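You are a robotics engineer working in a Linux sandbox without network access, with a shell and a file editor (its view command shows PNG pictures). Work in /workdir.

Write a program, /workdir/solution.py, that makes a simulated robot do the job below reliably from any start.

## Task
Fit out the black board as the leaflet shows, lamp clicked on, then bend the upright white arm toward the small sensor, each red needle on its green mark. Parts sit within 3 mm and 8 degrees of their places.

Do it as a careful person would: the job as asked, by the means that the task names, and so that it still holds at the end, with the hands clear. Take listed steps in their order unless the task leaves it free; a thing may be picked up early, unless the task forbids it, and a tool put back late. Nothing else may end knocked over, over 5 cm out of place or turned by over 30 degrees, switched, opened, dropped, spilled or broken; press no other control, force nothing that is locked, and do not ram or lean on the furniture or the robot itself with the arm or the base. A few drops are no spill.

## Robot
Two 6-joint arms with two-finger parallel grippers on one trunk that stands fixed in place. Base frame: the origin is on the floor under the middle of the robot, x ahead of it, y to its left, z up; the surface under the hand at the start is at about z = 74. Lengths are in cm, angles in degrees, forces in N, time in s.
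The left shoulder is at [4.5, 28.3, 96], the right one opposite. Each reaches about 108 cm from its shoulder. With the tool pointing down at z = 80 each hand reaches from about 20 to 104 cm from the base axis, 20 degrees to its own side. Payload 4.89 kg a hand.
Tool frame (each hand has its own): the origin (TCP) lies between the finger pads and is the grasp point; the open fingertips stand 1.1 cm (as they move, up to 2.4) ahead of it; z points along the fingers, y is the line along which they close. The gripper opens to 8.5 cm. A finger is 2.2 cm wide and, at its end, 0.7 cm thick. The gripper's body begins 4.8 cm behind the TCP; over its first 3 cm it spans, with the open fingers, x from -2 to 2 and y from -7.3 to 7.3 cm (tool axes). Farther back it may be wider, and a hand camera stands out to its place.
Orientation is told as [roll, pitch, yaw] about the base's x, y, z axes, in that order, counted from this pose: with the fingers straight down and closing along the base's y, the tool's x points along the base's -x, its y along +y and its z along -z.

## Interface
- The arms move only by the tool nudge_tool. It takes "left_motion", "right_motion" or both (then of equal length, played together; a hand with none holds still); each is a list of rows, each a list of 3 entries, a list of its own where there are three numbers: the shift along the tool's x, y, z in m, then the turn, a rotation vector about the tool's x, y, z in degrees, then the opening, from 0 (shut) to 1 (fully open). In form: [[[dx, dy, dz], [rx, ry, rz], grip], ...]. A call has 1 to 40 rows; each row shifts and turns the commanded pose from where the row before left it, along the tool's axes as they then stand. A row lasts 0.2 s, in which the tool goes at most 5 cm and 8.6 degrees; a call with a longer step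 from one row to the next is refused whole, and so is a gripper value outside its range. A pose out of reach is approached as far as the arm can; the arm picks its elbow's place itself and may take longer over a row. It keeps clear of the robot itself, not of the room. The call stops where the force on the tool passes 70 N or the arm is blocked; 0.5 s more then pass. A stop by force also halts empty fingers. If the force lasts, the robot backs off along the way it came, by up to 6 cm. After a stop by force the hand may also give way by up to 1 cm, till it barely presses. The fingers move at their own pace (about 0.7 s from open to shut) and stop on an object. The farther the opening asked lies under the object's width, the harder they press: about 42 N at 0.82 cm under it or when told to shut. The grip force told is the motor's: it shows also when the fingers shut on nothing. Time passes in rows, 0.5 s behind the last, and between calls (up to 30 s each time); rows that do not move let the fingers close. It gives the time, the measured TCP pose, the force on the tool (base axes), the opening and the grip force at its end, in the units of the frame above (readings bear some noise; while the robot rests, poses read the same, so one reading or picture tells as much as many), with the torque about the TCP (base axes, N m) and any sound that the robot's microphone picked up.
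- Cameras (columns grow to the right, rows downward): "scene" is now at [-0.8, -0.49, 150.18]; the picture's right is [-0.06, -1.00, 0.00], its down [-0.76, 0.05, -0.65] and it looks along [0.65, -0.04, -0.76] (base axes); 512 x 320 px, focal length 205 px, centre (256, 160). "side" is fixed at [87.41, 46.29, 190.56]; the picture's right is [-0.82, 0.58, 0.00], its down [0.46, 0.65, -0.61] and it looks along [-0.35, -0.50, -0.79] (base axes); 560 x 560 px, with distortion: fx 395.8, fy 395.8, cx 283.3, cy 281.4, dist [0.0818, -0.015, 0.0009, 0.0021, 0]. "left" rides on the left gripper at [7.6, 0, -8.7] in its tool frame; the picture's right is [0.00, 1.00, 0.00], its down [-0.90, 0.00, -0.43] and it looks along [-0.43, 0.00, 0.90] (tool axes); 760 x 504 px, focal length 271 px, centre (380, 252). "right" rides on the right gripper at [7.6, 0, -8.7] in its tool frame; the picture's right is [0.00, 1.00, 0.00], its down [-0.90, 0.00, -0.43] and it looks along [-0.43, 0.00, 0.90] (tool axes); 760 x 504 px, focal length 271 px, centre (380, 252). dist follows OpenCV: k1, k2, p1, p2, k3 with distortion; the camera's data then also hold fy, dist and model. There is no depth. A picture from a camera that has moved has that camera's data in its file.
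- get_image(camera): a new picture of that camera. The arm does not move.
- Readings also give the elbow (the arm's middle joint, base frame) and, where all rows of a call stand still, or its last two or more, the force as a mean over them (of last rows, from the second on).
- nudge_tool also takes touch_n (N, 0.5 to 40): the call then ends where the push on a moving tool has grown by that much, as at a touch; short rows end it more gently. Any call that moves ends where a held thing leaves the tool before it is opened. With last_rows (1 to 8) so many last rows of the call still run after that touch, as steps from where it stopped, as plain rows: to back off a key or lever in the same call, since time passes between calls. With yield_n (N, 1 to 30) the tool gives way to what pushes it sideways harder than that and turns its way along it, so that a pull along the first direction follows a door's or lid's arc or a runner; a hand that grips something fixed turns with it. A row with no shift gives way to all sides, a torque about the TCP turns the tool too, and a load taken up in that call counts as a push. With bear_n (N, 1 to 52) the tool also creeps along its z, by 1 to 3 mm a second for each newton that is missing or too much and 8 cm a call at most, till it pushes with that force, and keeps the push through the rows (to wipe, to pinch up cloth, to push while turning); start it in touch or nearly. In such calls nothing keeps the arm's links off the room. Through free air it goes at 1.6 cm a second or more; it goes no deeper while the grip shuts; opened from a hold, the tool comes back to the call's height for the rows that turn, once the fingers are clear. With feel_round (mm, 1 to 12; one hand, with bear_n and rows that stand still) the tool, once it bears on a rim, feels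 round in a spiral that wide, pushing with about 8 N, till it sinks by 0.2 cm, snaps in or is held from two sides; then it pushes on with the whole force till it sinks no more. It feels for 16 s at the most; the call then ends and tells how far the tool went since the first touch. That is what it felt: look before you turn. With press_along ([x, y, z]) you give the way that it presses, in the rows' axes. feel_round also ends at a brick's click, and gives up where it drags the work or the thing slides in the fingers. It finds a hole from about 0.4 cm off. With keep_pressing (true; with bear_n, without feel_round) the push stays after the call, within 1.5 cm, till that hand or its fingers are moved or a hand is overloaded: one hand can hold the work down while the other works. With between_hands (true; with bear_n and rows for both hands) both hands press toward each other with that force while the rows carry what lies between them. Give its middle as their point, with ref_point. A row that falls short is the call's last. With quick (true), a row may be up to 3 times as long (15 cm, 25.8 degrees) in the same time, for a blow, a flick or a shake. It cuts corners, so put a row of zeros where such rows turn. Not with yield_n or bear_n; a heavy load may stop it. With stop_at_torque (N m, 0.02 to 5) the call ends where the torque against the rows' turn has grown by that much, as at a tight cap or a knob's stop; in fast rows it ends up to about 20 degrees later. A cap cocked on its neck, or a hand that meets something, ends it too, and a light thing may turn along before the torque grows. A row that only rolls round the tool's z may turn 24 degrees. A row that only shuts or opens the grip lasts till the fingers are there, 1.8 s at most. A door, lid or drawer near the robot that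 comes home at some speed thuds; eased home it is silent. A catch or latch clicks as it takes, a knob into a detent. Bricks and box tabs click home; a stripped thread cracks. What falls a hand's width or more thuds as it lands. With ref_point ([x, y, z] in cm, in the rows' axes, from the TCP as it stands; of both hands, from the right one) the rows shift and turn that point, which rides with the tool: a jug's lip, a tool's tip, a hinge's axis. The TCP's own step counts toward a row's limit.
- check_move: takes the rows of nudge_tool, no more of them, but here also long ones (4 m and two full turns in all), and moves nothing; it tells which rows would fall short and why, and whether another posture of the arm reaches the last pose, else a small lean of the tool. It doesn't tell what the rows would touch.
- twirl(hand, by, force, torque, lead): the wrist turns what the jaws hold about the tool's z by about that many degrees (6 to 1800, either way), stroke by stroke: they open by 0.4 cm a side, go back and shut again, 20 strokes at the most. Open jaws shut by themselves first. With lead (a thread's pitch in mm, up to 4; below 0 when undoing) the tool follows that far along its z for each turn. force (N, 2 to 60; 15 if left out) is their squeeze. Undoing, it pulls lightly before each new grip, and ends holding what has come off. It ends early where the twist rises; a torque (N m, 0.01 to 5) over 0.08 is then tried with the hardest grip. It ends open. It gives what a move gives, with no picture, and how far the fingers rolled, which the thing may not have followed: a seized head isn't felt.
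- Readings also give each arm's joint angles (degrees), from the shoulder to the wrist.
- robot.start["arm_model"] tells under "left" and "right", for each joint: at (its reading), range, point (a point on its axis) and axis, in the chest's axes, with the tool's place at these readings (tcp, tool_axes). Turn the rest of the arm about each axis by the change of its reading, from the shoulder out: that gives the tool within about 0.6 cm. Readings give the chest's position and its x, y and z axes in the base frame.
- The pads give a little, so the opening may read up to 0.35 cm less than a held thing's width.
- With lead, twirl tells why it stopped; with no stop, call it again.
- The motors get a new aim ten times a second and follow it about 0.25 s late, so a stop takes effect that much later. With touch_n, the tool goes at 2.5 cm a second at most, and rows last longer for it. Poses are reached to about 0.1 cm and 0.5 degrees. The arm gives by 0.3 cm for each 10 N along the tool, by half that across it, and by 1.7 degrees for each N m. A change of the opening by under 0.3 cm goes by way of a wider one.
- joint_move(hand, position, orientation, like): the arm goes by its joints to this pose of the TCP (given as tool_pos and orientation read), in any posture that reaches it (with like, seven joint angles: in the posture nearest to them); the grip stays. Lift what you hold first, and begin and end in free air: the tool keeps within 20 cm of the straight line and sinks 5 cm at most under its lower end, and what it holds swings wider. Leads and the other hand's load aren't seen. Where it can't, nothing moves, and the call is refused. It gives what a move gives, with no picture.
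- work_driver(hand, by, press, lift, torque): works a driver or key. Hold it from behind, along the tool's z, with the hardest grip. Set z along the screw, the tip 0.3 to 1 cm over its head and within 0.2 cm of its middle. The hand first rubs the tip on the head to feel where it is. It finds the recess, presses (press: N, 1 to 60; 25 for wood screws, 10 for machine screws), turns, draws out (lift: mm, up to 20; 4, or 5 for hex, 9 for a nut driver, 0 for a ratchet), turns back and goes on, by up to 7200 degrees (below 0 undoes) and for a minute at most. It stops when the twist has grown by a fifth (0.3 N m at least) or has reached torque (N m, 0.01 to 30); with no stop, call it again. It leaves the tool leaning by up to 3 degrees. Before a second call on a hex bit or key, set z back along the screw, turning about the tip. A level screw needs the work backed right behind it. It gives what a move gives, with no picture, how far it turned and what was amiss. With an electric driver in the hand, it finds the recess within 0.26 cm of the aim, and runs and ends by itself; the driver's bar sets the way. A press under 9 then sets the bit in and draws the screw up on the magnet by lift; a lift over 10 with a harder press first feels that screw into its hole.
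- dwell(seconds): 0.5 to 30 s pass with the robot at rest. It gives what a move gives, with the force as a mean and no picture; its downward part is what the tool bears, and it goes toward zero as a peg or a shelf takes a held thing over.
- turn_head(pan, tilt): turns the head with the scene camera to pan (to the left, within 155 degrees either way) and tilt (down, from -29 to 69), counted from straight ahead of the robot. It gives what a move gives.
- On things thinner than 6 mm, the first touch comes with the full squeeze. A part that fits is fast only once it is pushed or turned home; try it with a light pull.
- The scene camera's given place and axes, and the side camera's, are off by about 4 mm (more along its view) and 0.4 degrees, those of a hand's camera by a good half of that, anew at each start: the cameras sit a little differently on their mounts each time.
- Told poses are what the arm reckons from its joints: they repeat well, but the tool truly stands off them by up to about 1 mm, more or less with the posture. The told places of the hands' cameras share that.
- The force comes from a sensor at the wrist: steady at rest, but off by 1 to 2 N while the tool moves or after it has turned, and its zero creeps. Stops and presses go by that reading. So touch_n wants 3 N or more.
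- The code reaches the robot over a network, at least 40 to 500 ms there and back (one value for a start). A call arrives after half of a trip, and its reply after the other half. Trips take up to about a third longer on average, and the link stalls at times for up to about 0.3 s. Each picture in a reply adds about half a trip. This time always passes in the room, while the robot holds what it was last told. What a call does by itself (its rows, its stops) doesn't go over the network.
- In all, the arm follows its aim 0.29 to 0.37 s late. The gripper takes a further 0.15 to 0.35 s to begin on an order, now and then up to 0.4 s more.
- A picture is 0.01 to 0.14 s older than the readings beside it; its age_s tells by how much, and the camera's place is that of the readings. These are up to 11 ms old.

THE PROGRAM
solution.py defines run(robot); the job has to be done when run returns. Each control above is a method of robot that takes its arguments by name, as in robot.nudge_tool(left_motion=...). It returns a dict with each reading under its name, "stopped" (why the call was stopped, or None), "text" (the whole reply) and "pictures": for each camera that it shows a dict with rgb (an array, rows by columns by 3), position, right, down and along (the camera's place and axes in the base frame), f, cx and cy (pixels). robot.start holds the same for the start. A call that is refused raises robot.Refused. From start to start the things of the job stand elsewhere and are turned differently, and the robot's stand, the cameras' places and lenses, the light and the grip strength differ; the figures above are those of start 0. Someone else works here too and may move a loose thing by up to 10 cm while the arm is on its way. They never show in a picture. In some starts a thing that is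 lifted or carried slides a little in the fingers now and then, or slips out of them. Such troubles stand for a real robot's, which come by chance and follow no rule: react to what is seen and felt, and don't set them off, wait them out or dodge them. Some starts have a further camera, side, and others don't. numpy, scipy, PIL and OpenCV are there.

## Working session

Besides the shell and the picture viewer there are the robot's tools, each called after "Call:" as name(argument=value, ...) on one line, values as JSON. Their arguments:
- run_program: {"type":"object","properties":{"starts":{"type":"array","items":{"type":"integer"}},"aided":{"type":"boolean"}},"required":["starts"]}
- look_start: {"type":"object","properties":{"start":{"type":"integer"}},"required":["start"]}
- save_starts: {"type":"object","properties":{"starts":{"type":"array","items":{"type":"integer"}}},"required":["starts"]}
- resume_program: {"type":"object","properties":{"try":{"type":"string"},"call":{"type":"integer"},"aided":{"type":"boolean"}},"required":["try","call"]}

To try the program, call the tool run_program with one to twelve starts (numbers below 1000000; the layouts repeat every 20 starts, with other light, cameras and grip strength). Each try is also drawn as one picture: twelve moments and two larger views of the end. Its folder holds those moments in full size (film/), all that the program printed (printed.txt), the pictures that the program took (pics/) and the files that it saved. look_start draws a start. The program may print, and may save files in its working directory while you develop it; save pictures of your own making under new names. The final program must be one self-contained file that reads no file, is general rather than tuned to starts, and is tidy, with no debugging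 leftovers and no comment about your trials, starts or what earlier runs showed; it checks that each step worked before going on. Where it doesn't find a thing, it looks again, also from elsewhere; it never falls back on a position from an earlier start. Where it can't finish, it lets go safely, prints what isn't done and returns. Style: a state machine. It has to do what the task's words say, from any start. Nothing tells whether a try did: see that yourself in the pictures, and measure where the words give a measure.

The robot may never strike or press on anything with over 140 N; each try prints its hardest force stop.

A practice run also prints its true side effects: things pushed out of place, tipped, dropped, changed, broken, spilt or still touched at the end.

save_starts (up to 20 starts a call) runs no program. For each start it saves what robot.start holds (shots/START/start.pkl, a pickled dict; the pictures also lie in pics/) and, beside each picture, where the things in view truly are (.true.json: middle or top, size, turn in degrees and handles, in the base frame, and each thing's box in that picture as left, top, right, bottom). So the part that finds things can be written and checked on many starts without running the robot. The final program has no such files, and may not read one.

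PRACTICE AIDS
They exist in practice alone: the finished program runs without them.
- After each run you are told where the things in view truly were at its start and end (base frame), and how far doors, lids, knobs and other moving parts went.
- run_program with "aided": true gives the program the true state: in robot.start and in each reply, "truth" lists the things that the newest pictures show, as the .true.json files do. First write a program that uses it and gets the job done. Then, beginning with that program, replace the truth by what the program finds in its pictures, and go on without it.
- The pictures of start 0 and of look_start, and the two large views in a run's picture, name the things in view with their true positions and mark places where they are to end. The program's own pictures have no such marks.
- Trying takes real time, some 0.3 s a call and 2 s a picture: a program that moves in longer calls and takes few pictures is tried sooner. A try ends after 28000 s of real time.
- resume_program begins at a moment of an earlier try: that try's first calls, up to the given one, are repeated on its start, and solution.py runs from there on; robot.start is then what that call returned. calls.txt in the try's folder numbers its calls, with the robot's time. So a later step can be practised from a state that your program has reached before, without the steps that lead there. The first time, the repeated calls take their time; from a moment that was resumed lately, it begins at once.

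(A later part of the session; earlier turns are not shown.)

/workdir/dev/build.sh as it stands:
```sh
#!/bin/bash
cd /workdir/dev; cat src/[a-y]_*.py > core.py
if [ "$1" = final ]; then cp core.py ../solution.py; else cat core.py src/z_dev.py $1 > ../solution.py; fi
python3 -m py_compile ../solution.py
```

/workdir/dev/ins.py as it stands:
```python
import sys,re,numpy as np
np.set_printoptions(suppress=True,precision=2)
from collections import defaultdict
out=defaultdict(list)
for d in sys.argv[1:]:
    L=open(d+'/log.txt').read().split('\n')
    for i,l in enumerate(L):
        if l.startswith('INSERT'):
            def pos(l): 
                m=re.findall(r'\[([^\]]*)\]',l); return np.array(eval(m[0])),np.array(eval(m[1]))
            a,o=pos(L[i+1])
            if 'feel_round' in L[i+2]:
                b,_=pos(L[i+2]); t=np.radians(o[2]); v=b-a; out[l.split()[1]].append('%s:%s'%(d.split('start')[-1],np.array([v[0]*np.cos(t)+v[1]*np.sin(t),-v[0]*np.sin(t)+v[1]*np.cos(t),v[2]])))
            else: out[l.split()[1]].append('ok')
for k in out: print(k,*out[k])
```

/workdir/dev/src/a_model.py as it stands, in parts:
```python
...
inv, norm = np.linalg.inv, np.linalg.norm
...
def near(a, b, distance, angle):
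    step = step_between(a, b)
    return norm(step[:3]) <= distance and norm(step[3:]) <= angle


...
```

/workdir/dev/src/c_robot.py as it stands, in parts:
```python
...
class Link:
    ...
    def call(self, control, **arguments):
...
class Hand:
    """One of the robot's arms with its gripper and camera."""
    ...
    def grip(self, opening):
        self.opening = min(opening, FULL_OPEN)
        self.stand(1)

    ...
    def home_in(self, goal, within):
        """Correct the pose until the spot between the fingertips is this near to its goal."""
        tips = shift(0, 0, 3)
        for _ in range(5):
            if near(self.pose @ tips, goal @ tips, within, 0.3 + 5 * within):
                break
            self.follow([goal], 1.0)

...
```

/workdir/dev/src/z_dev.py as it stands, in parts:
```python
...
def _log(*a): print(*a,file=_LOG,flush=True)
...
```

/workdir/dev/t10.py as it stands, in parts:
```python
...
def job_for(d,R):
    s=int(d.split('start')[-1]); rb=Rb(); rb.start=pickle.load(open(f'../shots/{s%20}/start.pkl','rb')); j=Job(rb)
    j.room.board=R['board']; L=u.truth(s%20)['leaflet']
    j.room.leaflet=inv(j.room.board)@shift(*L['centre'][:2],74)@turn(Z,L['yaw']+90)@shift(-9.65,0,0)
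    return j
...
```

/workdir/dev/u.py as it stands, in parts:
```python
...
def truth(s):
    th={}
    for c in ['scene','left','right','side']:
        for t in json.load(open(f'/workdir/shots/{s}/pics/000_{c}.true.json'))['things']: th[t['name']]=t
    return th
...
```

```bash
cd /workdir/dev; cat src/d_job.py
```

```text
# ---------------------------------------------------------------- choosing a grasp

STAND_OFF = 5.0         # from where the hand looks at a part to where it grips
HOVER = 0.7             # from a part's foot to the rim of its seat while it is lined up


@dataclass
class Transfer:
    """How a part is to be taken, and where to."""
    hand: Hand
    grasp: np.ndarray       # the tool's pose in the part's frame
    width: float
    opening: float
    goal: np.ndarray        # the part's pose in the board's frame
    final: bool             # into its seat, or just to a better place to take it from


def grasps(part, source, goal, steepest):
    """Rank, width and pose (in the part's frame) of the grasps that lean little at both ends."""
    sides = [turn(Z, yaw) for yaw in range(0, 360, 20 if part.round else 90)]
    if not part.round:
        sides += [turn(X, 90), turn(X, -90)]
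    for side, tilt in itertools.product(sides, range(-180, 180, 9)):
        tool = side @ turn(Y, tilt) @ DOWN
        leans = [180 - lean(pose @ tool) for pose in (source, goal)]
        if max(leans) > steepest:
            continue
        width = part.size[np.abs(side[:3, 1]).argmax()]
        for depth, aside in itertools.product(part.depths, (0,) if width == part.size[0] else (0, -0.8, 0.8)):
            rank = (round(norm(leans) / 20 - 2 * depth), -depth, width, abs(aside))
            yield rank, width, shift(aside, 0, 0) @ backed(tool, fingertip(width) - depth)


def awkwardness(tool):
    """Low where the hand's camera is on the robot's side and the wrist is little wound."""
    return heading(-tool[:3, 0]) ** 2


def can_work(hand, tool, width, opening, boxes):
    """Whether the hand can come to this pose, shut or open there, and leave again."""
    return (hand.fits([tool, backed(tool, 2)], opening, boxes) and hand.fits([tool], width, boxes)
            and hand.fits([backed(tool, STAND_OFF), raised(tool, 4)], opening, boxes, TRAVEL_MARGIN))


def best_goal(hand, goals, grasp, width, boxes):
    """The goal at which the hand lets go of a part most easily, or None."""
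    return next((goal for goal in sorted(goals, key=lambda goal: round(awkwardness(goal @ grasp)))
                 if can_work(hand, hand.room.board @ goal @ grasp, width, width + 1.0, boxes)), None)


def free_spots(room, part, roll=0):
    """Poses on the bare board, in its frame, with room for the fingers all round."""
    stance = turn(Y if part.round else X, roll)
    boxes = tuple(column[2:] for column in room.boxes(without=part))
    spots = lattice(np.arange(-7.0, 8), np.arange(-2.0, 13), [np.abs(stance[2, :3]) @ part.size / 2])
    spots = spots[gaps(place(room.board, spots * [1, 1, 0]), max(part.size) / 2 + 2.0, boxes) > 0]
    spots = sorted(spots, key=lambda spot: norm(spot[:2] - [-3, 2]))
    return [shift(*spot) @ turn(Z, yaw) @ stance for spot in spots[:25:6] for yaw in range(0, 360, 45)]


def transfers(hands, room, part):
    """The ways to move a part, the best first: into its seat, else upright, else less overturned."""
    source, boxes = room.parts[part], room.boxes(without=part)
    aims = [([part.seat @ turn(Z, yaw) for yaw in range(0, 360, 20 if part.round else 180)], True)]
    aims += [(free_spots(room, part, roll), False) for roll in (0, 90, -90, 180) if abs(roll) < lean(source) + 30]
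    for goals, final in aims:
        choices = []
        for hand, slack, (rank, width, grasp) in itertools.product(
                hands, (2.4, 1.2), grasps(part, source, goals[0], 4 if final else 65)):
            cost = (awkwardness(source @ grasp) + final * min(awkwardness(goal @ grasp) for goal in goals)
                    + 1000 * norm(source[:3, 3] - hand.skeleton.base))
            choices.append(((*rank, -slack, cost), hand, grasp, width, width + slack))
        for _, hand, grasp, width, opening in sorted(choices, key=lambda choice: choice[0]):
            if can_work(hand, source @ grasp, width, opening, boxes):
                goal = best_goal(hand, goals, grasp, width, boxes)
                if goal is not None:
                    yield Transfer(hand, grasp, width, opening, goal, final)


# ---------------------------------------------------------------- the job

class State(Enum):
    SURVEY = auto()
    CALIBRATE = auto()
    NEXT_STEP = auto()
    SEARCH = auto()
    APPROACH = auto()
    GRASP = auto()
    CARRY = auto()
    ALIGN = auto()
    INSERT = auto()
    PUT_ASIDE = auto()
    SET_DOWN = auto()
    RELEASE = auto()
    CHECK_PART = auto()
    READ_DIAL = auto()
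    BEND = auto()
    INSPECT = auto()
    RECOVER = auto()
    GIVE_UP = auto()
    DONE = auto()


class Job:
    """The state machine. Each state is the method of its name and returns the next state."""

    TRIES = 14              # for each part and each joint
    TROUBLES = 20           # in all
    MID_MARK = 1.8          # degrees from the middle of a green mark: aimed for
    ON_MARK = 2.8           # and still well within it

    def __init__(self, robot):
        self.link = Link(robot)
        self.room = Room()
        self.hands = [Hand(self.link, self.room, side) for side in ("right", "left")]
        self.hand = self.hands[0]           # the working hand
        self.part = self.joint = None       # the step in hand
        self.transfer = None
        self.hover = None                   # the tool's pose with the part lined up over its seat
        self.done = {}                      # parts with their poses on the board, joints with their angles
        self.marks = {}
        self.uninspected = list(PARTS)
        self.tries, self.fumbles = Counter(), Counter()
        self.alignments = self.troubles = 0

    def run(self):
        state = State.SURVEY
        while state is not State.DONE:
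            try:
                state = getattr(self, state.name.lower())()
            except Exception as trouble:
                print(f"{state.name}: {trouble}")
                self.troubles += 1
                state = State.RECOVER if self.troubles < self.TROUBLES else State.GIVE_UP

    # ------------------------------------------------------------ shared moves

    def use(self, hand):
        """Make this the working hand; the other one goes to rest first."""
        if hand is not self.hand:
            self.park()
            self.hand = hand

    def park(self):
        if not near(self.hand.pose, self.hand.rest, 2, 5):
            self.hand.travel(self.hand.rest)

    def look_from(self, tools, hands):
        """A picture from the first of these poses that one of the hands can get to, or None."""
        tools, boxes = list(tools), self.room.boxes()
        for hand in hands:
            fitting = (tool for tool in tools if hand.fits([tool], hand.width, boxes, TRAVEL_MARGIN))
            for tool in itertools.islice(fitting, 4):
                if hand.route(tool):
                    self.use(hand)
                    hand.travel(tool)
                    return hand.picture()
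        return None

    def note_other_parts(self, picture):
        """Note where the loose parts stand whose turn has not come, so as to keep clear of them."""
        for part in PARTS:
            if part is not self.part and part not in self.done:
                pose = find_upright(picture, part, self.hand.board)
                if pose is not None:
                    self.room.parts[part] = levelled(part, pose)

    def spent(self, step):
        self.tries[step] += 1
        return self.tries[step] > self.TRIES

    # ------------------------------------------------------------ getting to know the table

    def survey(self):
        """Find the board with the head's camera, clear the view, and find the leaflet."""
        around = shift(65, 0, TABLE_HEIGHT + BOARD_SIZE[2])
        for gaze in (None, (0, 50), (20, 50), (-20, 50)):
            if gaze:
                self.link.call("turn_head", pan=gaze[0], tilt=gaze[1])
            board = find_board(self.link.picture("scene"), around, 40, range(-40, 41, 2), 2)
            if board is None:
                continue
            self.room.board = board
            for hand in self.hands:
                self.use(hand)
            self.park()
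            picture = self.link.picture("scene")
            board = find_board(picture, board, 4, np.arange(-4, 4.1, 0.5), 4)
            leaflet = None if board is None else find_leaflet(picture, board)
            if leaflet is not None:
                self.room.board, self.room.leaflet = board, inv(board) @ leaflet
                break
        if self.room.board is None:
            raise Trouble("the board does not show")
        return State.CALIBRATE

    def calibrate(self):
        """Look at the board from several sides with each hand, to learn how its camera sits."""
        for hand in reversed(self.hands):
            if hand.board is not None:
                continue
            self.use(hand)
            hand.grip(FULL_OPEN)
            pictures = []
            for height, yaw, pitch in ((20, 0, 0), (10, -70, 0), (10, 0, -25), (10, 70, 0)):
                spots = lattice((-3, -7, -11, -15), 5 * hand.outward + np.array([0, 4, -4]),
                                [height + self.troubles % 5])
                tools = [self.room.board @ shift(*spot) @ turn(Z, yaw) @ turn(Y, pitch) @ DOWN for spot in spots]
                pictures += filter(None, [self.look_from(tools, [hand])])
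            if len(pictures) < 3:
                raise Trouble(f"the {hand.side} camera does not get over the board")
            board = find_board(pictures[0], self.room.board, 4, np.arange(-4, 4.1, 0.5), 6)
            if board is None:
                raise Trouble(f"the {hand.side} camera does not show the board")
            hand.mount, hand.board = calibrate_camera(pictures, board)
            self.room.board = hand.board
            for picture in pictures:
                self.note_other_parts(picture)
        return State.NEXT_STEP

    def next_step(self):
        """Find every part first, then take the leaflet's steps in their order."""
        unseen = [part for part in PARTS if part not in self.room.parts]
        self.part = next((part for part in unseen or PARTS if part not in self.done), None)
        self.joint = next((joint for joint in JOINTS if joint not in self.done), None)
        if self.part:
            return State.SEARCH if unseen else State.APPROACH
        return State.READ_DIAL if self.joint else State.INSPECT

    def study(self, spot, hand):
        """Look at a spot from all sides: the pose of the part if it is near there, else None."""
        pictures = []
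        for yaws in ((-45, 0, 45), (90, 135, -90, -135)):
            for yaw in yaws:
                tools = vantages(spot + 2.5 * CORNERS, [yaw], (52, 66), (18, 24, 30))
                pictures += filter(None, [self.look_from(tools, [hand])])
            pose = find_fallen(pictures, self.part, hand.board)
            if pose is not None and lean(pose) < 4 and len(pictures) > 2:
                break
        if pose is None and self.part.dark and len(pictures) > 2:
            return find_dark_box(pictures, self.part, hand.board, spot)
        return pose

    def search(self):
        """Look for the part where it was last seen, then all round the board."""
        part, board = self.part, self.room.board
        last = place(inv(board), self.room.parts.get(part, board)[:3, 3])
        around = sorted(lattice((-16, 6, 26), (-33, -11, 11, 33), [1]), key=lambda spot: norm(spot - last))
        for count, spot in enumerate(place(board, [[*last[:2], 1], *around])):
            hands = sorted(self.hands, key=lambda hand: norm(hand.skeleton.base - spot))
            for hand in hands[:1] if count else hands:
                pose = self.study(spot, hand)
                if pose is not None and lean(pose) > 4 and norm(pose[:3, 3] - spot) > 7:
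                    pose = self.study(pose[:3, 3], hand)
                if pose is None:
                    continue
                self.room.parts[part] = levelled(part, board @ inv(hand.board) @ pose)
                if in_seat(part, inv(hand.board) @ pose) and (self.link.snapped or not part.snaps):
                    self.done[part] = part.seat
                return State.NEXT_STEP
        print(f"The {part.name} is nowhere to be seen.")
        return State.GIVE_UP

    # ------------------------------------------------------------ fitting a part

    def approach(self):
        """Choose hand and grasp, go over the part, and see that it is still there."""
        part, source = self.part, self.room.parts[self.part]
        if self.spent(part):
            return State.GIVE_UP
        choices = list(itertools.islice(transfers(self.hands, self.room, part), 1 + self.fumbles[part] ** 2 // 2))
        if not choices:
            print(f"No hand can take the {part.name} where it is.")
            self.tries[part] += 4
            return State.SEARCH
        self.transfer, hand = choices[-1], choices[-1].hand
        self.use(hand)
        hand.grip(self.transfer.opening)
        source = hand.board @ inv(self.room.board) @ source
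        hand.travel(backed(source @ self.transfer.grasp, STAND_OFF))
        if lean(source) > 4:
            return State.GRASP
        picture = hand.picture()
        self.note_other_parts(picture)
        seen, share = fit_part([picture], part, source, RESTING, (0.8, 0.5, 0.3, 0.15, 0.12))
        if share < 0.65:
            return State.SEARCH
        self.room.parts[part] = self.room.board @ inv(hand.board) @ seen
        clear = hand.fits([self.room.parts[part] @ self.transfer.grasp], self.transfer.opening,
                          self.room.boxes(without=part), -0.1)
        return State.GRASP if clear and near(seen, source, 0.5, 8) else State.APPROACH

    def grasp(self):
        """Go down round the part, grip it, see that it is the way it was, and lift it."""
        hand, part = self.hand, self.part
        source = hand.board @ inv(self.room.board) @ self.room.parts[part]
        tool = source @ self.transfer.grasp
        hand.follow([backed(tool, STAND_OFF - 1), tool], 0.5, touch_n=6)
        hand.home_in(tool, 0.1)
        if lean(source) < 4:
            picture = hand.picture()
            self.note_other_parts(picture)
            seen, share = fit_part([picture], part, source, RESTING)
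            if share < 0.5 or not near(seen, source, 0.5, 10):
                raise Trouble(f"the {part.name} has moved")
        hand.grip(0)
        if abs(hand.width - self.transfer.width) > 0.45:
            raise Trouble(f"the fingers missed the {part.name}")
        hand.part, hand.held = part, inv(hand.pose) @ source
        hand.follow([raised(hand.pose, 3.0)], 1.0)
        self.alignments = 0
        return State.CARRY

    def hover_pose(self, board):
        """Where the tool holds the part just over its goal."""
        entry = self.part.entry if self.transfer.final else 0
        goal = self.transfer.goal
        if self.part is SENSOR and self.transfer.final:
            goal = self.done[NEST] @ inv(NEST.seat) @ goal
        return board @ raised(goal, entry + HOVER) @ inv(self.hand.held)

    def carry(self):
        self.hand.travel(raised(self.hover_pose(self.hand.board), 0.7))
        if abs(self.hand.width - self.transfer.width) > 0.5:
            raise Trouble(f"the {self.part.name} has slipped")
        return State.ALIGN if self.transfer.final else State.SET_DOWN

    def align(self):
        """See the part in the fingers and the board in one picture, and line them up."""
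        hand, part = self.hand, self.part
        self.alignments += 1
        if self.alignments > 6:
            raise Trouble(f"the {part.name} does not go in")
        picture, tool = hand.picture(), hand.pose
        pose, share = fit_part([picture], part, tool @ hand.held, GRIPPED)
        if share > 0.55:
            hand.held = inv(tool) @ pose
        if share <= 0.55 or not near(hand.held, inv(self.transfer.grasp), 1.0, 10):
            raise Trouble(f"the {part.name} has slid in the fingers")
        self.hover = self.hover_pose(board_in(picture, hand.board))
        if not near(tool, self.hover, 0.4, 4):
            hand.follow([self.hover], 0.5, touch_n=6)
            return State.ALIGN
        hand.home_in(self.hover, 0.03)
        return State.INSERT

    def insert(self):
        """Lower the part into its seat, feel for the way in if it stops short, and push it home."""
        hand, part = self.hand, self.part
        self.link.snapped = False

        def proud():
            return hand.pose[2, 3] - self.hover[2, 3] + HOVER + part.entry

        hand.feel_along([raised(hand.pose, -proud() - 0.4)], 0.2, touch_n=5)
        if proud() > 0.3:
            hand.stand(2, bear_n=30 if part.snaps else 10, feel_round=2 + self.alignments // 4)
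        if part.snaps and proud() < 0.5 and not self.link.snapped:
            hand.stand(8, bear_n=30)
        if proud() < 0.35 and (self.link.snapped or not part.snaps):
            return State.RELEASE
        hand.follow([raised(hand.pose, HOVER + part.entry - proud())], 0.5)
        return State.ALIGN

    def put_aside(self):
        """Choose a free spot for the part in the fingers, to take it anew from there."""
        hand, transfer = self.hand, self.transfer
        transfer.final = False
        hand.follow([raised(hand.pose, 2.0)], 1.0)
        transfer.goal = best_goal(hand, free_spots(self.room, self.part), inv(hand.held), hand.width,
                                  self.room.boxes(without=self.part))
        if transfer.goal is None:
            raise Trouble(f"there is no free spot for the {self.part.name}")
        return State.CARRY

    def set_down(self):
        if not self.hand.feel_along([raised(self.hand.pose, -3.5)], 0.2, touch_n=4):
            raise Trouble(f"the {self.part.name} did not touch down")
        return State.RELEASE

    def release(self):
        hand, part = self.hand, self.part
        self.room.parts[part] = self.room.board @ self.transfer.goal
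        hand.grip(hand.width + 1.0)
        hand.part = None
        hand.follow([backed(hand.pose, STAND_OFF)], 1.5)
        if self.transfer.final:
            return State.CHECK_PART
        return State.APPROACH if lean(self.transfer.goal) < 4 else State.SEARCH

    def seated(self, picture, part):
        """The part's pose on the board, if the picture shows it in its seat, else None."""
        board = board_in(picture, self.hand.board)
        pose, share = fit_part([picture], part, board @ part.seat, RESTING, (0.25, 0.15, 0.12))
        return inv(board) @ pose if share > 0.5 and in_seat(part, inv(board) @ pose) else None

    def check_part(self):
        pose = self.seated(self.hand.picture(), self.part)
        if pose is None:
            return State.SEARCH
        self.done[self.part] = pose
        return State.NEXT_STEP

    # ------------------------------------------------------------ bending the teaching arm

    def measure_joint(self, joint):
        """Read a joint's dial, note its angle, and return how far it is from its mark.

        Where the link ends in another dial, that dial's place gives the angle more finely.
        """
        index, angles = JOINTS.index(joint), self.room.angles
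        shown = range(index, min(index + 2, len(JOINTS))) if index else [index]
        rims = np.vstack([place(dial_pose(self.room.board, angles, i), ring(JOINTS[i].radius + 0.5, 0, 0))
                          for i in shown])
        yaws = heading(self.room.board[:3, 0]) + angles[0] + np.roll([0, -15, 15, -30], -self.fumbles[joint])
        slopes = (25, 35, 45) if index else (50, 40)
        picture = self.look_from(vantages(rims, yaws, slopes, (17, 20, 24, 28)), self.hands)
        if picture is None:
            raise Trouble(f"no camera gets in front of the {joint.name}'s dial")
        hub = dial = dial_pose(self.hand.board, angles, index)
        if index:
            dial = centre_dial(picture, dial, joint.radius)
        angles[index] = pointer_angle(picture, dial @ shift(0, 0, 0.08), joint.radius, RED)
        if joint not in self.marks:
            self.marks[joint] = pointer_angle(picture, dial, joint.radius, GREEN)
        if len(shown) > 1:
            seen = centre_dial(picture, dial_pose(self.hand.board, angles, index + 1), JOINTS[index + 1].radius)
            angles[index] = heading(place(inv(dial if index > 1 else hub), seen[:3, 3]))
        return self.marks[joint] - angles[index]

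    def read_dial(self):
        allowed = self.MID_MARK if self.tries[self.joint] < 3 else self.ON_MARK - 0.3
        if abs(self.measure_joint(self.joint)) < allowed:
            self.done[self.joint] = self.marks[self.joint]
            return State.NEXT_STEP
        return State.GIVE_UP if self.spent(self.joint) else State.BEND

    def bend(self):
        """Take the joint's link and lead it round the joint's axis to the mark."""
        joint, index, angles = self.joint, JOINTS.index(self.joint), self.room.angles
        error = self.marks[joint] - angles[index]
        aim = self.marks[joint] + np.sign(error) * joint.lag
        sweep = [[*angles[:index], angle, *angles[index + 1:]]
                 for angle in np.linspace(angles[index], aim, int(abs(error) / 3) + 2)]
        rooms = [self.room.boxes(angles=stage) for stage in sweep]
        opening = joint.width + 3.4
        for hand, hold in itertools.product(self.hands, joint.holds):
            arc = [link_pose(hand.board, stage, index) @ hold for stage in sweep]
            if all(hand.fits([tool, backed(tool, 3), backed(tool, 7)], opening, boxes)
                   for tool, boxes in zip(arc, rooms)):
                break
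        else:
            raise Trouble(f"no hand can lead the {joint.name}")
        self.use(hand)
        hand.grip(opening)
        hand.travel(backed(arc[0], 7))
        hand.follow(arc[:1], 0.5, touch_n=8)
        hand.home_in(arc[0], 0.1)
        hand.grip(0)
        if abs(hand.width - joint.width) > 0.5:
            raise Trouble(f"the fingers missed the {joint.name}'s link")
        stopped = hand.feel_along(arc[1:], touch_n=40)
        self.room.angles = sweep[np.argmin([norm(tool - hand.pose) for tool in arc])]
        hand.grip(opening)
        hand.follow([backed(hand.pose, 7)], 1.5)
        if stopped:
            raise Trouble(f"the {joint.name} resists: {stopped}")
        return State.READ_DIAL

    # ------------------------------------------------------------ ending

    def inspect(self):
        """Look over all the work once more; what is not right is taken up again."""
        while self.uninspected:
            part = self.uninspected.pop(0)
            tools = vantages(place(self.room.board @ part.seat, 3 * CORNERS), (0, -45, 45), (55, 45), (22, 27))
            picture = self.look_from(tools, self.hands)
            if picture is not None and self.seated(picture, part) is None:
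                del self.done[part]
                self.part = part
                return State.SEARCH
        for self.joint in JOINTS:
            if abs(self.measure_joint(self.joint)) > self.ON_MARK:
                del self.done[self.joint]
                return State.NEXT_STEP
        self.park()
        print("The board is fitted out and each needle is on its mark.")
        return State.DONE

    def let_go(self):
        """Set down what the working hand holds, open it and draw it back."""
        hand = self.hand
        if hand.part:
            if hand.width > 1.0:
                hand.feel_along([raised(hand.pose, -15)], 0.4, touch_n=4)
            self.room.parts[hand.part] = hand.pose @ hand.held
            hand.part = None
        hand.grip(max(hand.opening, hand.width + 1.5) if hand.opening < 1 else hand.opening)
        hand.feel_along([backed(hand.pose, STAND_OFF)], 0.5, touch_n=10)

    def recover(self):
        """Get the hand free after a step that did not work, and take that step up again."""
        if any(hand.board is None for hand in self.hands):
            return State.SURVEY
        self.fumbles[self.part or self.joint] += 1
        if self.hand.part and self.hand.width > 1.0 and self.transfer.final:
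            return State.PUT_ASIDE
        self.let_go()
        return State.SEARCH if self.part else State.NEXT_STEP

    def give_up(self):
        try:
            if self.room.board is not None:
                self.let_go()
                self.park()
        except Exception as trouble:
            print(f"GIVE_UP: {trouble}")
        print("Not done:", ", ".join(step.name for step in PARTS + JOINTS if step not in self.done) or "the last look")
        return State.DONE


def run(robot):
    Job(robot).run()
```

```bash
cd /workdir/dev; python3 - <<'E'
s=open('t10.py').read()
s=s.replace("L=u.truth(s%20)['leaflet']","L=u.truth(s%20).get('leaflet')").replace("    j.room.leaflet=inv(","    if L: j.room.leaflet=inv(")
open('t10.py','w').write(s)
E
./build.sh; time python3 t10.py
```

```text
battery start16 33 left w 3.0/5.4 depth 0.14 leans 31 27 goal lean 0 0.2s
battery start18 20 right w 3.0/5.4 depth 0.50 leans 10 27 goal lean 0 0.2s
battery _start5 90 right w 6.0/8.4 depth 0.50 leans 28 63 goal lean 0 0.0s
nest start14 90 left w 5.6/8.0 depth -0.50 leans 36 54 goal lean 0 0.2s
nest start16 17 left w 3.8/6.2 depth 0.75 leans 16 0 goal lean 0 0.2s
nest start17 21 left w 3.8/6.2 depth 0.75 leans 18 9 goal lean 0 0.2s
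nest start18 38 left w 5.6/8.0 depth 0.75 leans 11 27 goal lean 0 0.2s
nest start19 28 left w 5.6/8.0 depth 0.75 leans 37 9 goal lean 0 0.2s
nest _start5 32 left w 5.6/8.0 depth 0.75 leans 4 27 goal lean 0 0.2s
nest _start8 24 left w 5.6/8.0 depth 0.75 leans 15 9 goal lean 0 0.2s
sensor start14 90 left w 4.4/6.8 depth 0.10 leans 53 36 goal lean 0 0.0s
sensor start15 180 left w 4.4/6.8 depth 0.10 leans 45 45 goal lean 90 0.1s
sensor start16 0 right w 4.4/6.8 depth -0.12 leans 45 45 goal lean 0 0.8s
sensor start17 90 left w 4.4/6.8 depth -0.12 leans 35 54 goal lean 0 0.1s
sensor start18 0 left w 2.4/4.8 depth -0.69 leans 45 45 goal lean 0 0.7s
sensor start19 90 left w 4.4/6.8 depth 0.10 leans 36 54 goal lean 0 0.1s
sensor _start3 180 left w 4.4/6.8 depth 0.10 leans 27 63 goal lean 90 0.1s
lamp start14 93 left w 3.0/5.4 depth 0.55 leans 5 9 goal lean 90 0.8s
lamp start16 93 right w 3.0/5.4 depth 0.55 leans 42 54 goal lean 0 0.2s
lamp start18 93 left w 3.0/4.2 depth 0.55 leans 4 0 goal lean 90 0.8s
lamp _start4 113 left w 3.0/5.4 depth 0.55 leans 25 0 goal lean 90 0.8s
lamp _start5 93 right w 3.0/5.4 depth 0.55 leans 41 54 goal lean 0 0.2s
lamp _start8 93 left w 3.0/5.4 depth 0.55 leans 30 63 goal lean 0 0.2s
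real	0m47.322s
user	0m46.423s
sys	0m0.692s
```

Call:
run_program(starts=[1,2,6,9], aided=true)

```text
start 1: the program ran to its end; ended at 298 s after 169 calls; force stops 0; side effects: none; picture: runs/010_start1/film.png
truly, at the start (base frame, cm): battery pack middle [50.3, -3.0, 75.5], turned 94.0 degrees; sensor nest middle [59.0, 28.3, 75.2], turned -71.0 degrees; small target sensor middle [55.4, 15.3, 75.1], turned 144.0 degrees; warning lamp middle [49.4, -19.1, 76.1], turned -74.0 degrees; teaching arm wrist middle [69.0, -18.8, 108.7], turned to -0.0 degrees (shut -15.0, open 90.0); teaching arm elbow middle [69.0, -18.8, 100.2], turned to -0.0 degrees (shut -15.0, open 90.0); teaching arm shoulder middle [68.9, -18.8, 89.5], turned to 0.0 degrees (shut -15.0, open 60.0); teaching arm turret middle [68.8, -18.8, 82.2], turned to 0.0 degrees (shut -30.0, open 60.0); leaflet middle [94.3, 8.4, 87.3], turned -72.0 degrees; large setting master middle [48.1, 55.2, 75.8], turned -90.0 degrees
truly, at the end (base frame, cm): battery pack middle [56.7, -15.8, 77.0], turned 90.0 degrees; sensor nest middle [57.1, 1.8, 76.7], turned -89.0 degrees; small target sensor middle [57.1, 1.8, 78.4], turned 90.0 degrees; warning lamp middle [71.0, 5.5, 78.6], turned -85.0 degrees; large setting master middle [48.1, 55.2, 75.8], turned -90.0 degrees; blue tray middle [73.3, 63.7, 75.4], turned -90.0 degrees; vacuum manifold middle [51.5, -90.3, 74.6], turned -90.0 degrees
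truly, parts that move: teaching arm wrist turns from -15 (shut) to 90 (open) degrees: -0 at the start, -0 to 45.1 on the way, 45.1 at the end; teaching arm elbow turns from -15 (shut) to 90 (open) degrees: -0 at the start, -0 to 60.2 on the way, 60.2 at the end; teaching arm shoulder turns from -15 (shut) to 60 (open) degrees: 0 at the start, 0 to 45.3 on the way, 45.2 at the end; teaching arm turret turns from -30 (shut) to 60 (open) degrees: 0 at the start, 0 to 31.2 on the way, 30.7 at the end
The board is fitted out and each needle is on its mark.

start 2: the program ran to its end; ended at 275 s after 163 calls; force stops 0; side effects: none; picture: runs/010_start2/film.png
truly, at the start (base frame, cm): battery pack middle [46.3, -14.3, 75.5], turned 44.0 degrees; sensor nest middle [46.5, 34.7, 75.2], turned 123.0 degrees; small target sensor middle [60.0, 38.6, 75.1], turned -98.0 degrees; warning lamp middle [42.5, -2.5, 76.1], turned 2.0 degrees; teaching arm elbow middle [64.0, -3.8, 100.2], turned to -0.0 degrees (shut -15.0, open 90.0); teaching arm wrist middle [64.0, -3.8, 108.7], turned to -0.0 degrees (shut -15.0, open 90.0); teaching arm shoulder middle [63.9, -3.8, 89.5], turned to 0.0 degrees (shut -15.0, open 60.0); teaching arm turret middle [63.9, -3.8, 82.2], turned to 0.0 degrees (shut -30.0, open 60.0); leaflet middle [79.8, 18.0, 87.3], turned -89.0 degrees
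truly, at the end (base frame, cm): battery pack middle [51.7, -0.8, 77.0], turned 90.0 degrees; sensor nest middle [52.1, 16.8, 76.7], turned 90.0 degrees; small target sensor middle [52.0, 16.9, 78.4], turned -90.0 degrees; warning lamp middle [66.0, 20.5, 78.6], turned -8.0 degrees; vacuum manifold middle [46.5, -75.3, 74.6], turned -90.0 degrees; wrist adapter middle [46.5, -84.8, 77.5], turned -90.0 degrees; blue tray middle [68.3, 78.7, 75.4], turned -90.0 degrees
truly, parts that move: teaching arm elbow turns from -15 (shut) to 90 (open) degrees: -0 at the start, -0 to 61.7 on the way, 61.7 at the end; teaching arm wrist turns from -15 (shut) to 90 (open) degrees: -0 at the start, -0 to 44.6 on the way, 44.6 at the end; teaching arm shoulder turns from -15 (shut) to 60 (open) degrees: 0 at the start, -0.1 to 44.5 on the way, 43.8 at the end; teaching arm turret turns from -30 (shut) to 60 (open) degrees: 0 at the start, -0.2 to 30.1 on the way, 29.7 at the end
The board is fitted out and each needle is on its mark.

start 6: the program ran to its end; ended at 321 s after 160 calls; force stops 0; side effects: none; picture: runs/010_start6/film.png
truly, at the start (base frame, cm): battery pack middle [60.6, -19.2, 75.5], turned 28.0 degrees; sensor nest middle [48.7, 25.8, 75.2], turned -6.0 degrees; small target sensor middle [60.8, 41.1, 75.1], turned -7.0 degrees; warning lamp middle [46.8, 9.8, 76.1], turned -147.0 degrees; teaching arm wrist middle [69.0, -3.8, 108.7], turned to -0.0 degrees (shut -15.0, open 90.0); teaching arm elbow middle [69.0, -3.8, 100.2], turned to -0.0 degrees (shut -15.0, open 90.0); teaching arm shoulder middle [68.9, -3.8, 89.5], turned to 0.0 degrees (shut -15.0, open 60.0); teaching arm turret middle [68.9, -3.8, 82.2],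 turned to 0.0 degrees (shut -30.0, open 60.0); large setting master middle [48.1, 70.2, 75.8], turned -90.0 degrees
truly, at the end (base frame, cm): battery pack middle [56.7, -0.8, 77.0], turned 90.0 degrees; sensor nest middle [57.1, 16.9, 76.7], turned 90.0 degrees; small target sensor middle [57.1, 16.9, 78.4], turned 90.0 degrees; warning lamp middle [71.0, 20.5, 78.6], turned -157.0 degrees; large setting master middle [48.1, 70.2, 75.8], turned -90.0 degrees; vacuum manifold middle [51.5, -75.3, 74.6], turned -90.0 degrees; wrist adapter middle [51.5, -84.8, 77.5], turned -90.0 degrees; blue tray middle [73.3, 78.7, 75.4], turned -90.0 degrees
truly, parts that move: teaching arm wrist turns from -15 (shut) to 90 (open) degrees: -0 at the start, -0 to 44 on the way, 44 at the end; teaching arm elbow turns from -15 (shut) to 90 (open) degrees: -0 at the start, -0 to 60.5 on the way, 60.5 at the end; teaching arm shoulder turns from -15 (shut) to 60 (open) degrees: 0 at the start, 0 to 46.4 on the way, 45.7 at the end; teaching arm turret turns from -30 (shut) to 60 (open) degrees: 0 at the start, 0 to 30.2 on the way, 29.5 at the end
The board is fitted out and each needle is on its mark.

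start 9: the program ran to its end; ended at 360 s after 169 calls; force stops 0; side effects: none; picture: runs/010_start9/film.png
truly, at the start (base frame, cm): battery pack middle [64.0, -44.0, 75.5], turned 127.0 degrees; sensor nest middle [58.5, 20.0, 75.2], turned 82.0 degrees; small target sensor middle [68.0, 17.3, 75.1], turned 37.0 degrees; warning lamp middle [49.3, -10.9, 76.1], turned 91.0 degrees; teaching arm wrist middle [69.0, -18.8, 108.7], turned to -0.0 degrees (shut -15.0, open 90.0); teaching arm elbow middle [69.0, -18.8, 100.2], turned to -0.0 degrees (shut -15.0, open 90.0); teaching arm shoulder middle [68.9, -18.8, 89.5], turned to 0.0 degrees (shut -15.0, open 60.0); teaching arm turret middle [68.8, -18.8, 82.2], turned to 0.0 degrees (shut -30.0, open 60.0); leaflet middle [91.7, 19.1, 87.3], turned -98.0 degrees
truly, at the end (base frame, cm): battery pack middle [56.7, -15.8, 77.0], turned 90.0 degrees; sensor nest middle [57.1, 1.9, 76.7], turned 90.0 degrees; small target sensor middle [57.1, 1.9, 78.4], turned 90.0 degrees; warning lamp middle [71.0, 5.5, 78.6], turned 81.0 degrees; large setting master middle [48.1, 55.2, 75.8], turned -90.0 degrees; blue tray middle [73.3, 63.7, 75.4], turned -90.0 degrees; vacuum manifold middle [51.5, -90.3, 74.6], turned -90.0 degrees
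truly, parts that move: teaching arm wrist turns from -15 (shut) to 90 (open) degrees: -0 at the start, -0 to 44.8 on the way, 44.7 at the end; teaching arm elbow turns from -15 (shut) to 90 (open) degrees: -0 at the start, -0 to 61 on the way, 61 at the end; teaching arm shoulder turns from -15 (shut) to 60 (open) degrees: 0 at the start, 0 to 46 on the way, 45.7 at the end; teaching arm turret turns from -30 (shut) to 60 (open) degrees: 0 at the start, -0.1 to 30.3 on the way, 30.3 at the end
The board is fitted out and each needle is on its mark.
```

```bash
cd /workdir/runs; for d in 010_*; do echo == $d; grep -E '^[A-Z]|!!' $d/log.txt | tr '\n' ';' | sed 's/NEXT_STEP [a-z]*;//g'; echo; done; cd ../dev; python3 ins.py ../runs/010_*
```

```text
== 010_start1
SURVEY ;CALIBRATE ;APPROACH battery;GRASP battery;CARRY battery;ALIGN battery;ALIGN battery;INSERT battery;RELEASE battery;CHECK_PART battery;APPROACH nest;GRASP nest;CARRY nest;ALIGN nest;ALIGN nest;INSERT nest;RELEASE nest;CHECK_PART nest;APPROACH sensor;GRASP sensor;CARRY sensor;ALIGN sensor;ALIGN sensor;INSERT sensor;RELEASE sensor;CHECK_PART sensor;APPROACH lamp;GRASP lamp;CARRY lamp;ALIGN lamp;ALIGN lamp;INSERT lamp;RELEASE lamp;CHECK_PART lamp;READ_DIAL turret;BEND turret;READ_DIAL turret;READ_DIAL shoulder;BEND shoulder;READ_DIAL shoulder;READ_DIAL elbow;BEND elbow;READ_DIAL elbow;READ_DIAL wrist;BEND wrist;READ_DIAL wrist;INSPECT ;
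== 010_start2
SURVEY ;CALIBRATE ;APPROACH battery;GRASP battery;CARRY battery;ALIGN battery;ALIGN battery;INSERT battery;RELEASE battery;CHECK_PART battery;APPROACH nest;GRASP nest;CARRY nest;ALIGN nest;ALIGN nest;INSERT nest;RELEASE nest;CHECK_PART nest;APPROACH sensor;GRASP sensor;CARRY sensor;ALIGN sensor;ALIGN sensor;INSERT sensor;RELEASE sensor;CHECK_PART sensor;APPROACH lamp;GRASP lamp;CARRY lamp;ALIGN lamp;ALIGN lamp;INSERT lamp;RELEASE lamp;CHECK_PART lamp;READ_DIAL turret;BEND turret;READ_DIAL turret;READ_DIAL shoulder;BEND shoulder;READ_DIAL shoulder;READ_DIAL elbow;BEND elbow;READ_DIAL elbow;READ_DIAL wrist;BEND wrist;READ_DIAL wrist;INSPECT ;
== 010_start6
SURVEY ;CALIBRATE ;APPROACH battery;GRASP battery;CARRY battery;ALIGN battery;INSERT battery;RELEASE battery;CHECK_PART battery;APPROACH nest;GRASP nest;CARRY nest;ALIGN nest;ALIGN nest;INSERT nest;RELEASE nest;CHECK_PART nest;APPROACH sensor;GRASP sensor;CARRY sensor;ALIGN sensor;ALIGN sensor;INSERT sensor;RELEASE sensor;CHECK_PART sensor;APPROACH lamp;GRASP lamp;CARRY lamp;ALIGN lamp;ALIGN lamp;INSERT lamp;RELEASE lamp;CHECK_PART lamp;READ_DIAL turret;BEND turret;READ_DIAL turret;READ_DIAL shoulder;BEND shoulder;READ_DIAL shoulder;READ_DIAL elbow;BEND elbow;READ_DIAL elbow;READ_DIAL wrist;BEND wrist;READ_DIAL wrist;INSPECT ;
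== 010_start9
SURVEY ;CALIBRATE ;APPROACH battery;GRASP battery;CARRY battery;ALIGN battery;ALIGN battery;INSERT battery;RELEASE battery;CHECK_PART battery;APPROACH nest;GRASP nest;CARRY nest;ALIGN nest;ALIGN nest;INSERT nest;RELEASE nest;CHECK_PART nest;APPROACH sensor;GRASP sensor;CARRY sensor;ALIGN sensor;ALIGN sensor;INSERT sensor;RELEASE sensor;CHECK_PART sensor;APPROACH lamp;GRASP lamp;CARRY lamp;ALIGN lamp;ALIGN lamp;INSERT lamp;RELEASE lamp;CHECK_PART lamp;READ_DIAL turret;BEND turret;READ_DIAL turret;READ_DIAL shoulder;BEND shoulder;READ_DIAL shoulder;READ_DIAL elbow;BEND elbow;READ_DIAL elbow;READ_DIAL wrist;BEND wrist;READ_DIAL wrist;INSPECT ;
battery 1:[-0.04 -0.07 -1.18] 2:[-0.09 -0.   -1.21] 6:[-0.13 -0.02 -1.24] ok
nest ok ok ok 9:[ 0.11 -0.   -0.4 ]
sensor 1:[-0.09  0.03 -0.65] 2:[ 0.1   0.04 -0.66] ok 9:[ 0.06  0.04 -0.65]
lamp ok ok 6:[ 0.07 -0.06 -0.87] ok
```

View /workdir/runs/010_start1/film.png

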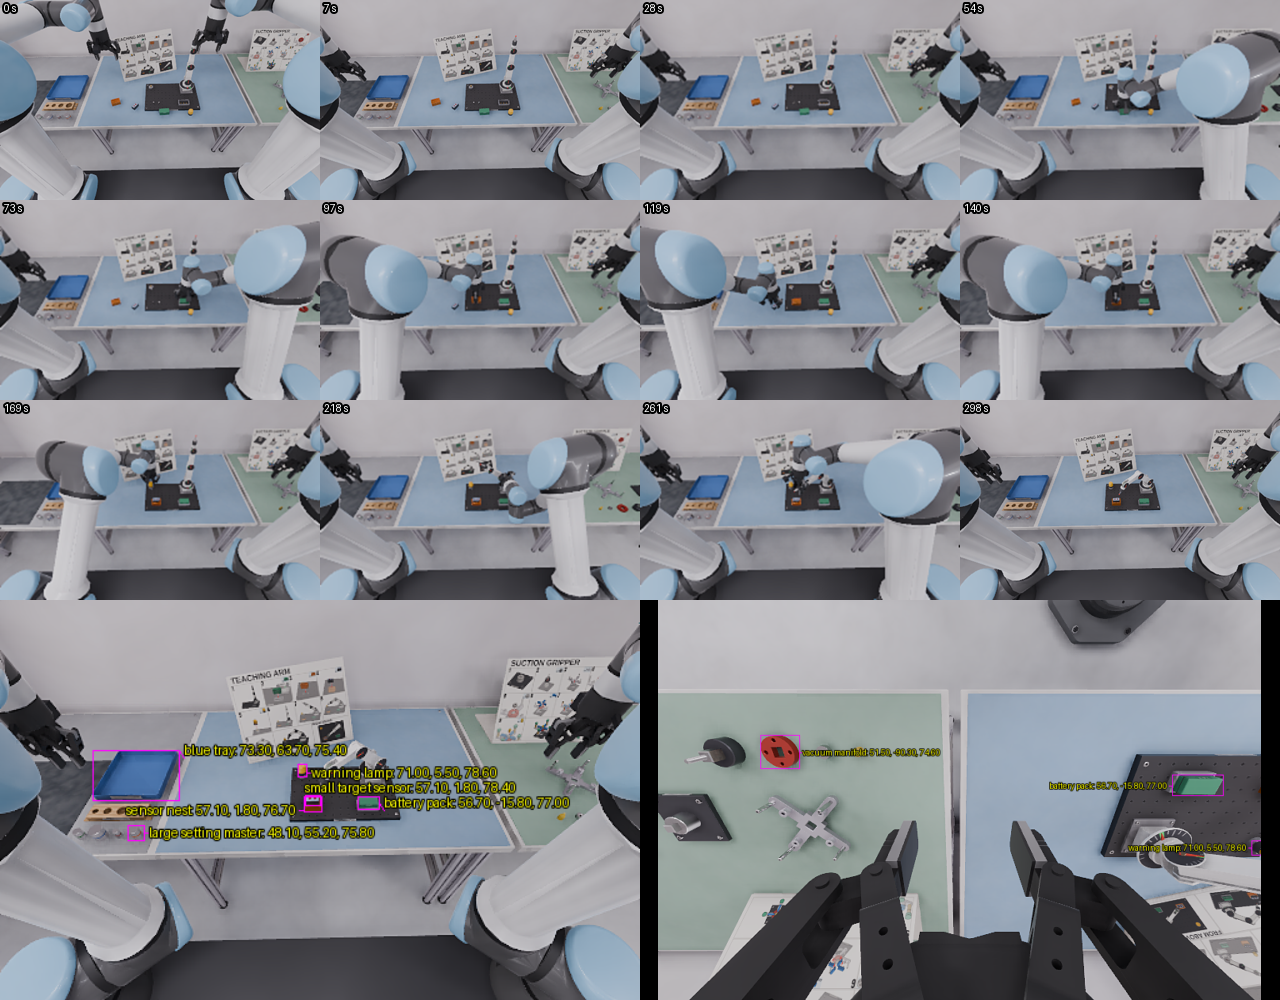

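```bash
cd /workdir/runs; sed -n '/^APPROACH battery/,/^APPROACH nest/p' 010_start1/log.txt | cut -c1-220; grep -A3 'MEAS inspect' 010_start*/log.txt | grep MEAS | cut -c1-100 | awk '{print $1,$4,$5,$7,$9}' | tr '\n' ';'; echo; for d in 010_*; do sed -n '/^INSPECT/,$p' $d/log.txt | grep -E 'fit_part|PIC' | head -8 | cut -c1-120; done; cat ../dev/ins.py
```

```text
APPROACH battery
      transfer right grasp [0.   0.   2.02] yaw -90.0 lean 0.0 w 6.0 open 8.4 goal [-6.8 -7.5  1.5] yaw 90.0 lean 0.0 final True
  #24 r 1  [60.49, -9.16, 85.53] [0.1, 0.2, 70.0] F [-1.1, -1.3, -4.2] w 8.51  
  #25 r 10  [50.26, -3.11, 82.43] [0.0, -0.4, 3.5] F [0.2, 0.0, 0.4] w 8.51  
  #26 PIC 11 right [('pack', [50.3, -3.0, 75.5], 94.0, 0)]
      fit_part battery [50.36 -3.05 75.49] yaw 93.7 lean 0.0 share 1.00
GRASP battery
  #27 r 11 {'touch_n': 6} [50.34, -2.98, 77.56] [0.0, 0.1, 3.6] F [-0.5, -0.3, -0.2] w 8.51  
  #28 PIC 12 right [('pack', [50.3, -3.0, 75.5], 94.0, 0)]
      fit_part battery [50.34 -3.07 75.49] yaw 93.9 lean 0.0 share 1.00
  #29 r 1  [50.35, -2.98, 77.6] [0.0, 0.1, 3.6] F [-1.0, -0.4, 2.3] w 6.0  
  #30 r 4  [50.39, -3.03, 80.53] [0.0, 0.1, 3.6] F [-0.4, -0.6, -1.2] w 6.0  
CARRY battery
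  #31 r 9  [56.66, -15.7, 81.73] [0.2, 0.2, 0.1] F [-0.5, 0.0, -1.6] w 6.0  
ALIGN battery
  #32 PIC 13 right [('pack', [56.6, -15.7, 79.6], 90.0, 0)]
      fit_part battery [ 56.6  -15.73  79.62] yaw 90.2 lean 0.4 share 1.00
  #33 r 3 {'touch_n': 6} [56.8, -15.79, 81.05] [-0.3, 0.2, 0.1] F [0.8, -0.1, -0.5] w 6.0  
ALIGN battery
  #34 PIC 14 right [('pack', [56.7, -15.8, 78.9], 90.0, 0)]
      fit_part battery [ 56.74 -15.82  78.95] yaw 90.2 lean 0.6 share 1.00
  #35 r 2  [56.79, -15.8, 81.04] [0.2, -0.3, 0.1] F [0.6, 0.0, -0.4] w 6.0  
  #36 r 2  [56.71, -15.7, 80.98] [0.2, 0.2, 0.1] F [0.3, -0.2, -0.3] w 6.0  
  #37 r 2  [56.8, -15.82, 81.08] [0.2, -0.3, 0.1] F [0.3, -0.5, 0.0] w 6.0  
  #38 r 2  [56.71, -15.79, 81.05] [0.2, 0.2, 0.1] F [0.3, -0.2, -0.9] w 6.0  
  #39 r 2  [56.79, -15.71, 81.12] [0.2, 0.2, 0.1] F [0.0, -0.4, -0.5] w 6.0  
INSERT battery
  #40 r 14 {'touch_n': 5} [56.8, -15.7, 80.29] [0.2, 0.2, 0.1] F [0.2, 0.0, 0.6] w 6.0 row 6 (right hand): the force on the tool changed by as much as  
  #41 r 2 {'bear_n': 10, 'feel_round': 2} [56.76, -15.77, 79.11] [0.0, 0.1, -0.2] F [-0.6, 0.4, 1.2] w 6.0 row 2 (right hand): it sank and bears again, or is held from two 
RELEASE battery
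  #42 r 1  [56.76, -15.77, 79.11] [0.0, 0.1, -0.2] F [0.1, 0.7, -0.2] w 6.99  
  #43 r 5  [56.81, -15.8, 84.12] [0.0, 0.1, -0.2] F [-0.2, 0.2, -0.7] w 6.99  
CHECK_PART battery
  #44 PIC 15 right [('pack', [56.7, -15.8, 77.0], 90.0, 0)]
      fit_part battery [ 56.82 -15.81  76.98] yaw 90.7 lean 0.1 share 0.69
NEXT_STEP battery
APPROACH nest
010_start1/log.txt: turret 31.2 30.9 30.7;010_start1/log.txt: shoulder 45.1 44.5 45.2;010_start1/log.txt: elbow 60.1 59.6 60.2;010_start1/log.txt: wrist 45.4 44.9 45.1;010_start2/log.txt: turret 29.9 30.5 29.7;010_start2/log.txt: shoulder 43.5 44.1 43.8;010_start2/log.txt: elbow 61.6 60.5 61.7;010_start2/log.txt: wrist 46.0 45.6 44.6;010_start6/log.txt: turret 29.4 30.1 29.5;010_start6/log.txt: shoulder 45.8 44.9 45.7;010_start6/log.txt: elbow 60.3 60.0 60.5;010_start6/log.txt: wrist 44.2 44.8 44.0;010_start9/log.txt: turret 30.4 30.6 30.3;010_start9/log.txt: shoulder 45.6 44.8 45.7;010_start9/log.txt: elbow 61.0 59.9 61.0;010_start9/log.txt: wrist 44.6 45.0 44.7;
  #154 PIC 39 right 
      fit_part battery [-0.03 -0.09  0.   -0.   -0.   -0.13] share 0.66
  #156 PIC 40 right 
      fit_part nest [-0.    0.01  0.    0.    0.    0.63] share 0.85
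  #158 PIC 41 right 
      fit_part sensor [ 0.02 -0.08  0.   -0.    0.    0.51] share 1.00
  #160 PIC 42 right 
      fit_part lamp [ 0.03 -0.09  0.    0.    0.   -0.  ] share 0.76
  #148 PIC 39 right 
      fit_part battery [-0.02 -0.08  0.    0.   -0.   -0.06] share 0.68
  #150 PIC 40 right 
      fit_part nest [0.01 0.06 0.   0.   0.   0.01] share 0.82
  #152 PIC 41 right 
      fit_part sensor [ 0.03  0.01 -0.    0.    0.   -0.12] share 1.00
  #154 PIC 42 right 
      fit_part lamp [ 0.02 -0.1   0.    0.    0.   -0.  ] share 0.76
  #145 PIC 38 right 
      fit_part battery [-0.01 -0.04  0.   -0.   -0.    0.25] share 0.66
  #147 PIC 39 right 
      fit_part nest [ 0.04 -0.01  0.    0.    0.   -0.03] share 0.84
  #149 PIC 40 right 
      fit_part sensor [ 0.03 -0.05  0.   -0.    0.   -0.04] share 1.00
  #151 PIC 41 right 
      fit_part lamp [ 0.02 -0.1   0.    0.   -0.   -0.  ] share 0.81
  #154 PIC 39 right 
      fit_part battery [ 0.02 -0.07  0.   -0.   -0.   -0.23] share 0.66
  #156 PIC 40 right 
      fit_part nest [ 0.02  0.04  0.    0.    0.   -0.07] share 0.85
  #158 PIC 41 right 
      fit_part sensor [ 0.04  0.01  0.   -0.    0.    0.1 ] share 1.00
  #160 PIC 42 right 
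      fit_part lamp [ 0.01 -0.1   0.    0.    0.   -0.  ] share 0.88
import sys,re,numpy as np
np.set_printoptions(suppress=True,precision=2)
from collections import defaultdict
out=defaultdict(list)
for d in sys.argv[1:]:
    L=open(d+'/log.txt').read().split('\n')
    for i,l in enumerate(L):
        if l.startswith('INSERT'):
            def pos(l): 
                m=re.findall(r'\[([^\]]*)\]',l); return np.array(eval(m[0])),np.array(eval(m[1]))
            a,o=pos(L[i+1])
            if 'feel_round' in L[i+2]:
                b,_=pos(L[i+2]); t=np.radians(o[2]); v=b-a; out[l.split()[1]].append('%s:%s'%(d.split('start')[-1],np.array([v[0]*np.cos(t)+v[1]*np.sin(t),-v[0]*np.sin(t)+v[1]*np.cos(t),v[2]])))
            else: out[l.split()[1]].append('ok')
for k in out: print(k,*out[k])
```

```bash
cd /workdir/dev; python3 - <<'E'
s=open('src/c_robot.py').read()
old='''        for _ in range(5):
            if near(self.pose @ tips, goal @ tips, within, 0.3 + 5 * within):
'''
new='''        for allowed in within * np.linspace(1, 2.5, 6):
            if near(self.pose @ tips, goal @ tips, allowed, 0.4 + 5 * allowed):
'''
assert old in s
s=s.replace(old,new).replace('is this near to its goal."""','is about this near to its goal."""')
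open('src/c_robot.py','w').write(s)
E
cat > x_inject.py <<'E'

# ---- dev: deliberate drops
_play=Hand.play; _DROPPED=set(); _RNG=[]
_NASTY=False
def _pl(self,steps,**o):
    j=_JOB[0]
    if not _RNG: _RNG.append(np.random.default_rng(int(abs(np.asarray(j.link.robot.start['pictures']['scene']['rgb'],float).sum()))%100000))
    g=_RNG[0]
    if j._state=='carry' and self.part and self.part not in _DROPPED and len(steps)>2:
        _DROPPED.add(self.part); k=int(g.integers(1,len(steps)))
        _log('!! INJECT drop at',k,len(steps))
        rows=[[(s[:3]/100).tolist(),s[3:].tolist(),0.0 if i<k-2 else min(1,(self.width+1.2)/8.5)] for i,s in enumerate(list(steps)[:min(k+4,38)]+[np.zeros(6)]*2)]
        self.link.call('nudge_tool',**{self.side+'_motion':rows})
        self.link.call('nudge_tool',**{self.side+'_motion':[[[0,0,-0.01],[0,0,0],rows[-1][2]]]*3})
        self.grip(0)
        return 'held thing left the tool'
    return _play(self,steps,**o)
Hand.play=_pl
E
cat > st.sh <<'E'
#!/bin/bash
for d in "$@"; do echo -n "== ${d##*_}: "; grep -E '^[A-Z]|!!' $d/log.txt | grep -vE '^(NEXT_STEP|SURVEY|CALIB|RELEASE|GRASP|CARRY|READ_DIAL|CHECK)' | sed -E 's/^APPROACH (..).*/A-\1/; s/^ALIGN.*/al/; s/^INSERT.*/IN/; s/^BEND (.).*/B\1/; s/^SEARCH (..).*/SEARCH-\1/; s/^SET_DOWN.*/SETDOWN/; s/ TROUBLE//; s/!! INJECT.*/INJ/; s/the (left|right) hand fell short: //; s/!! held thing left the tool//' | cut -c1-90 | tr '\n' ' '; echo; done
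E
chmod +x st.sh; ./build.sh x_inject.py
```

```text
(no output)
```

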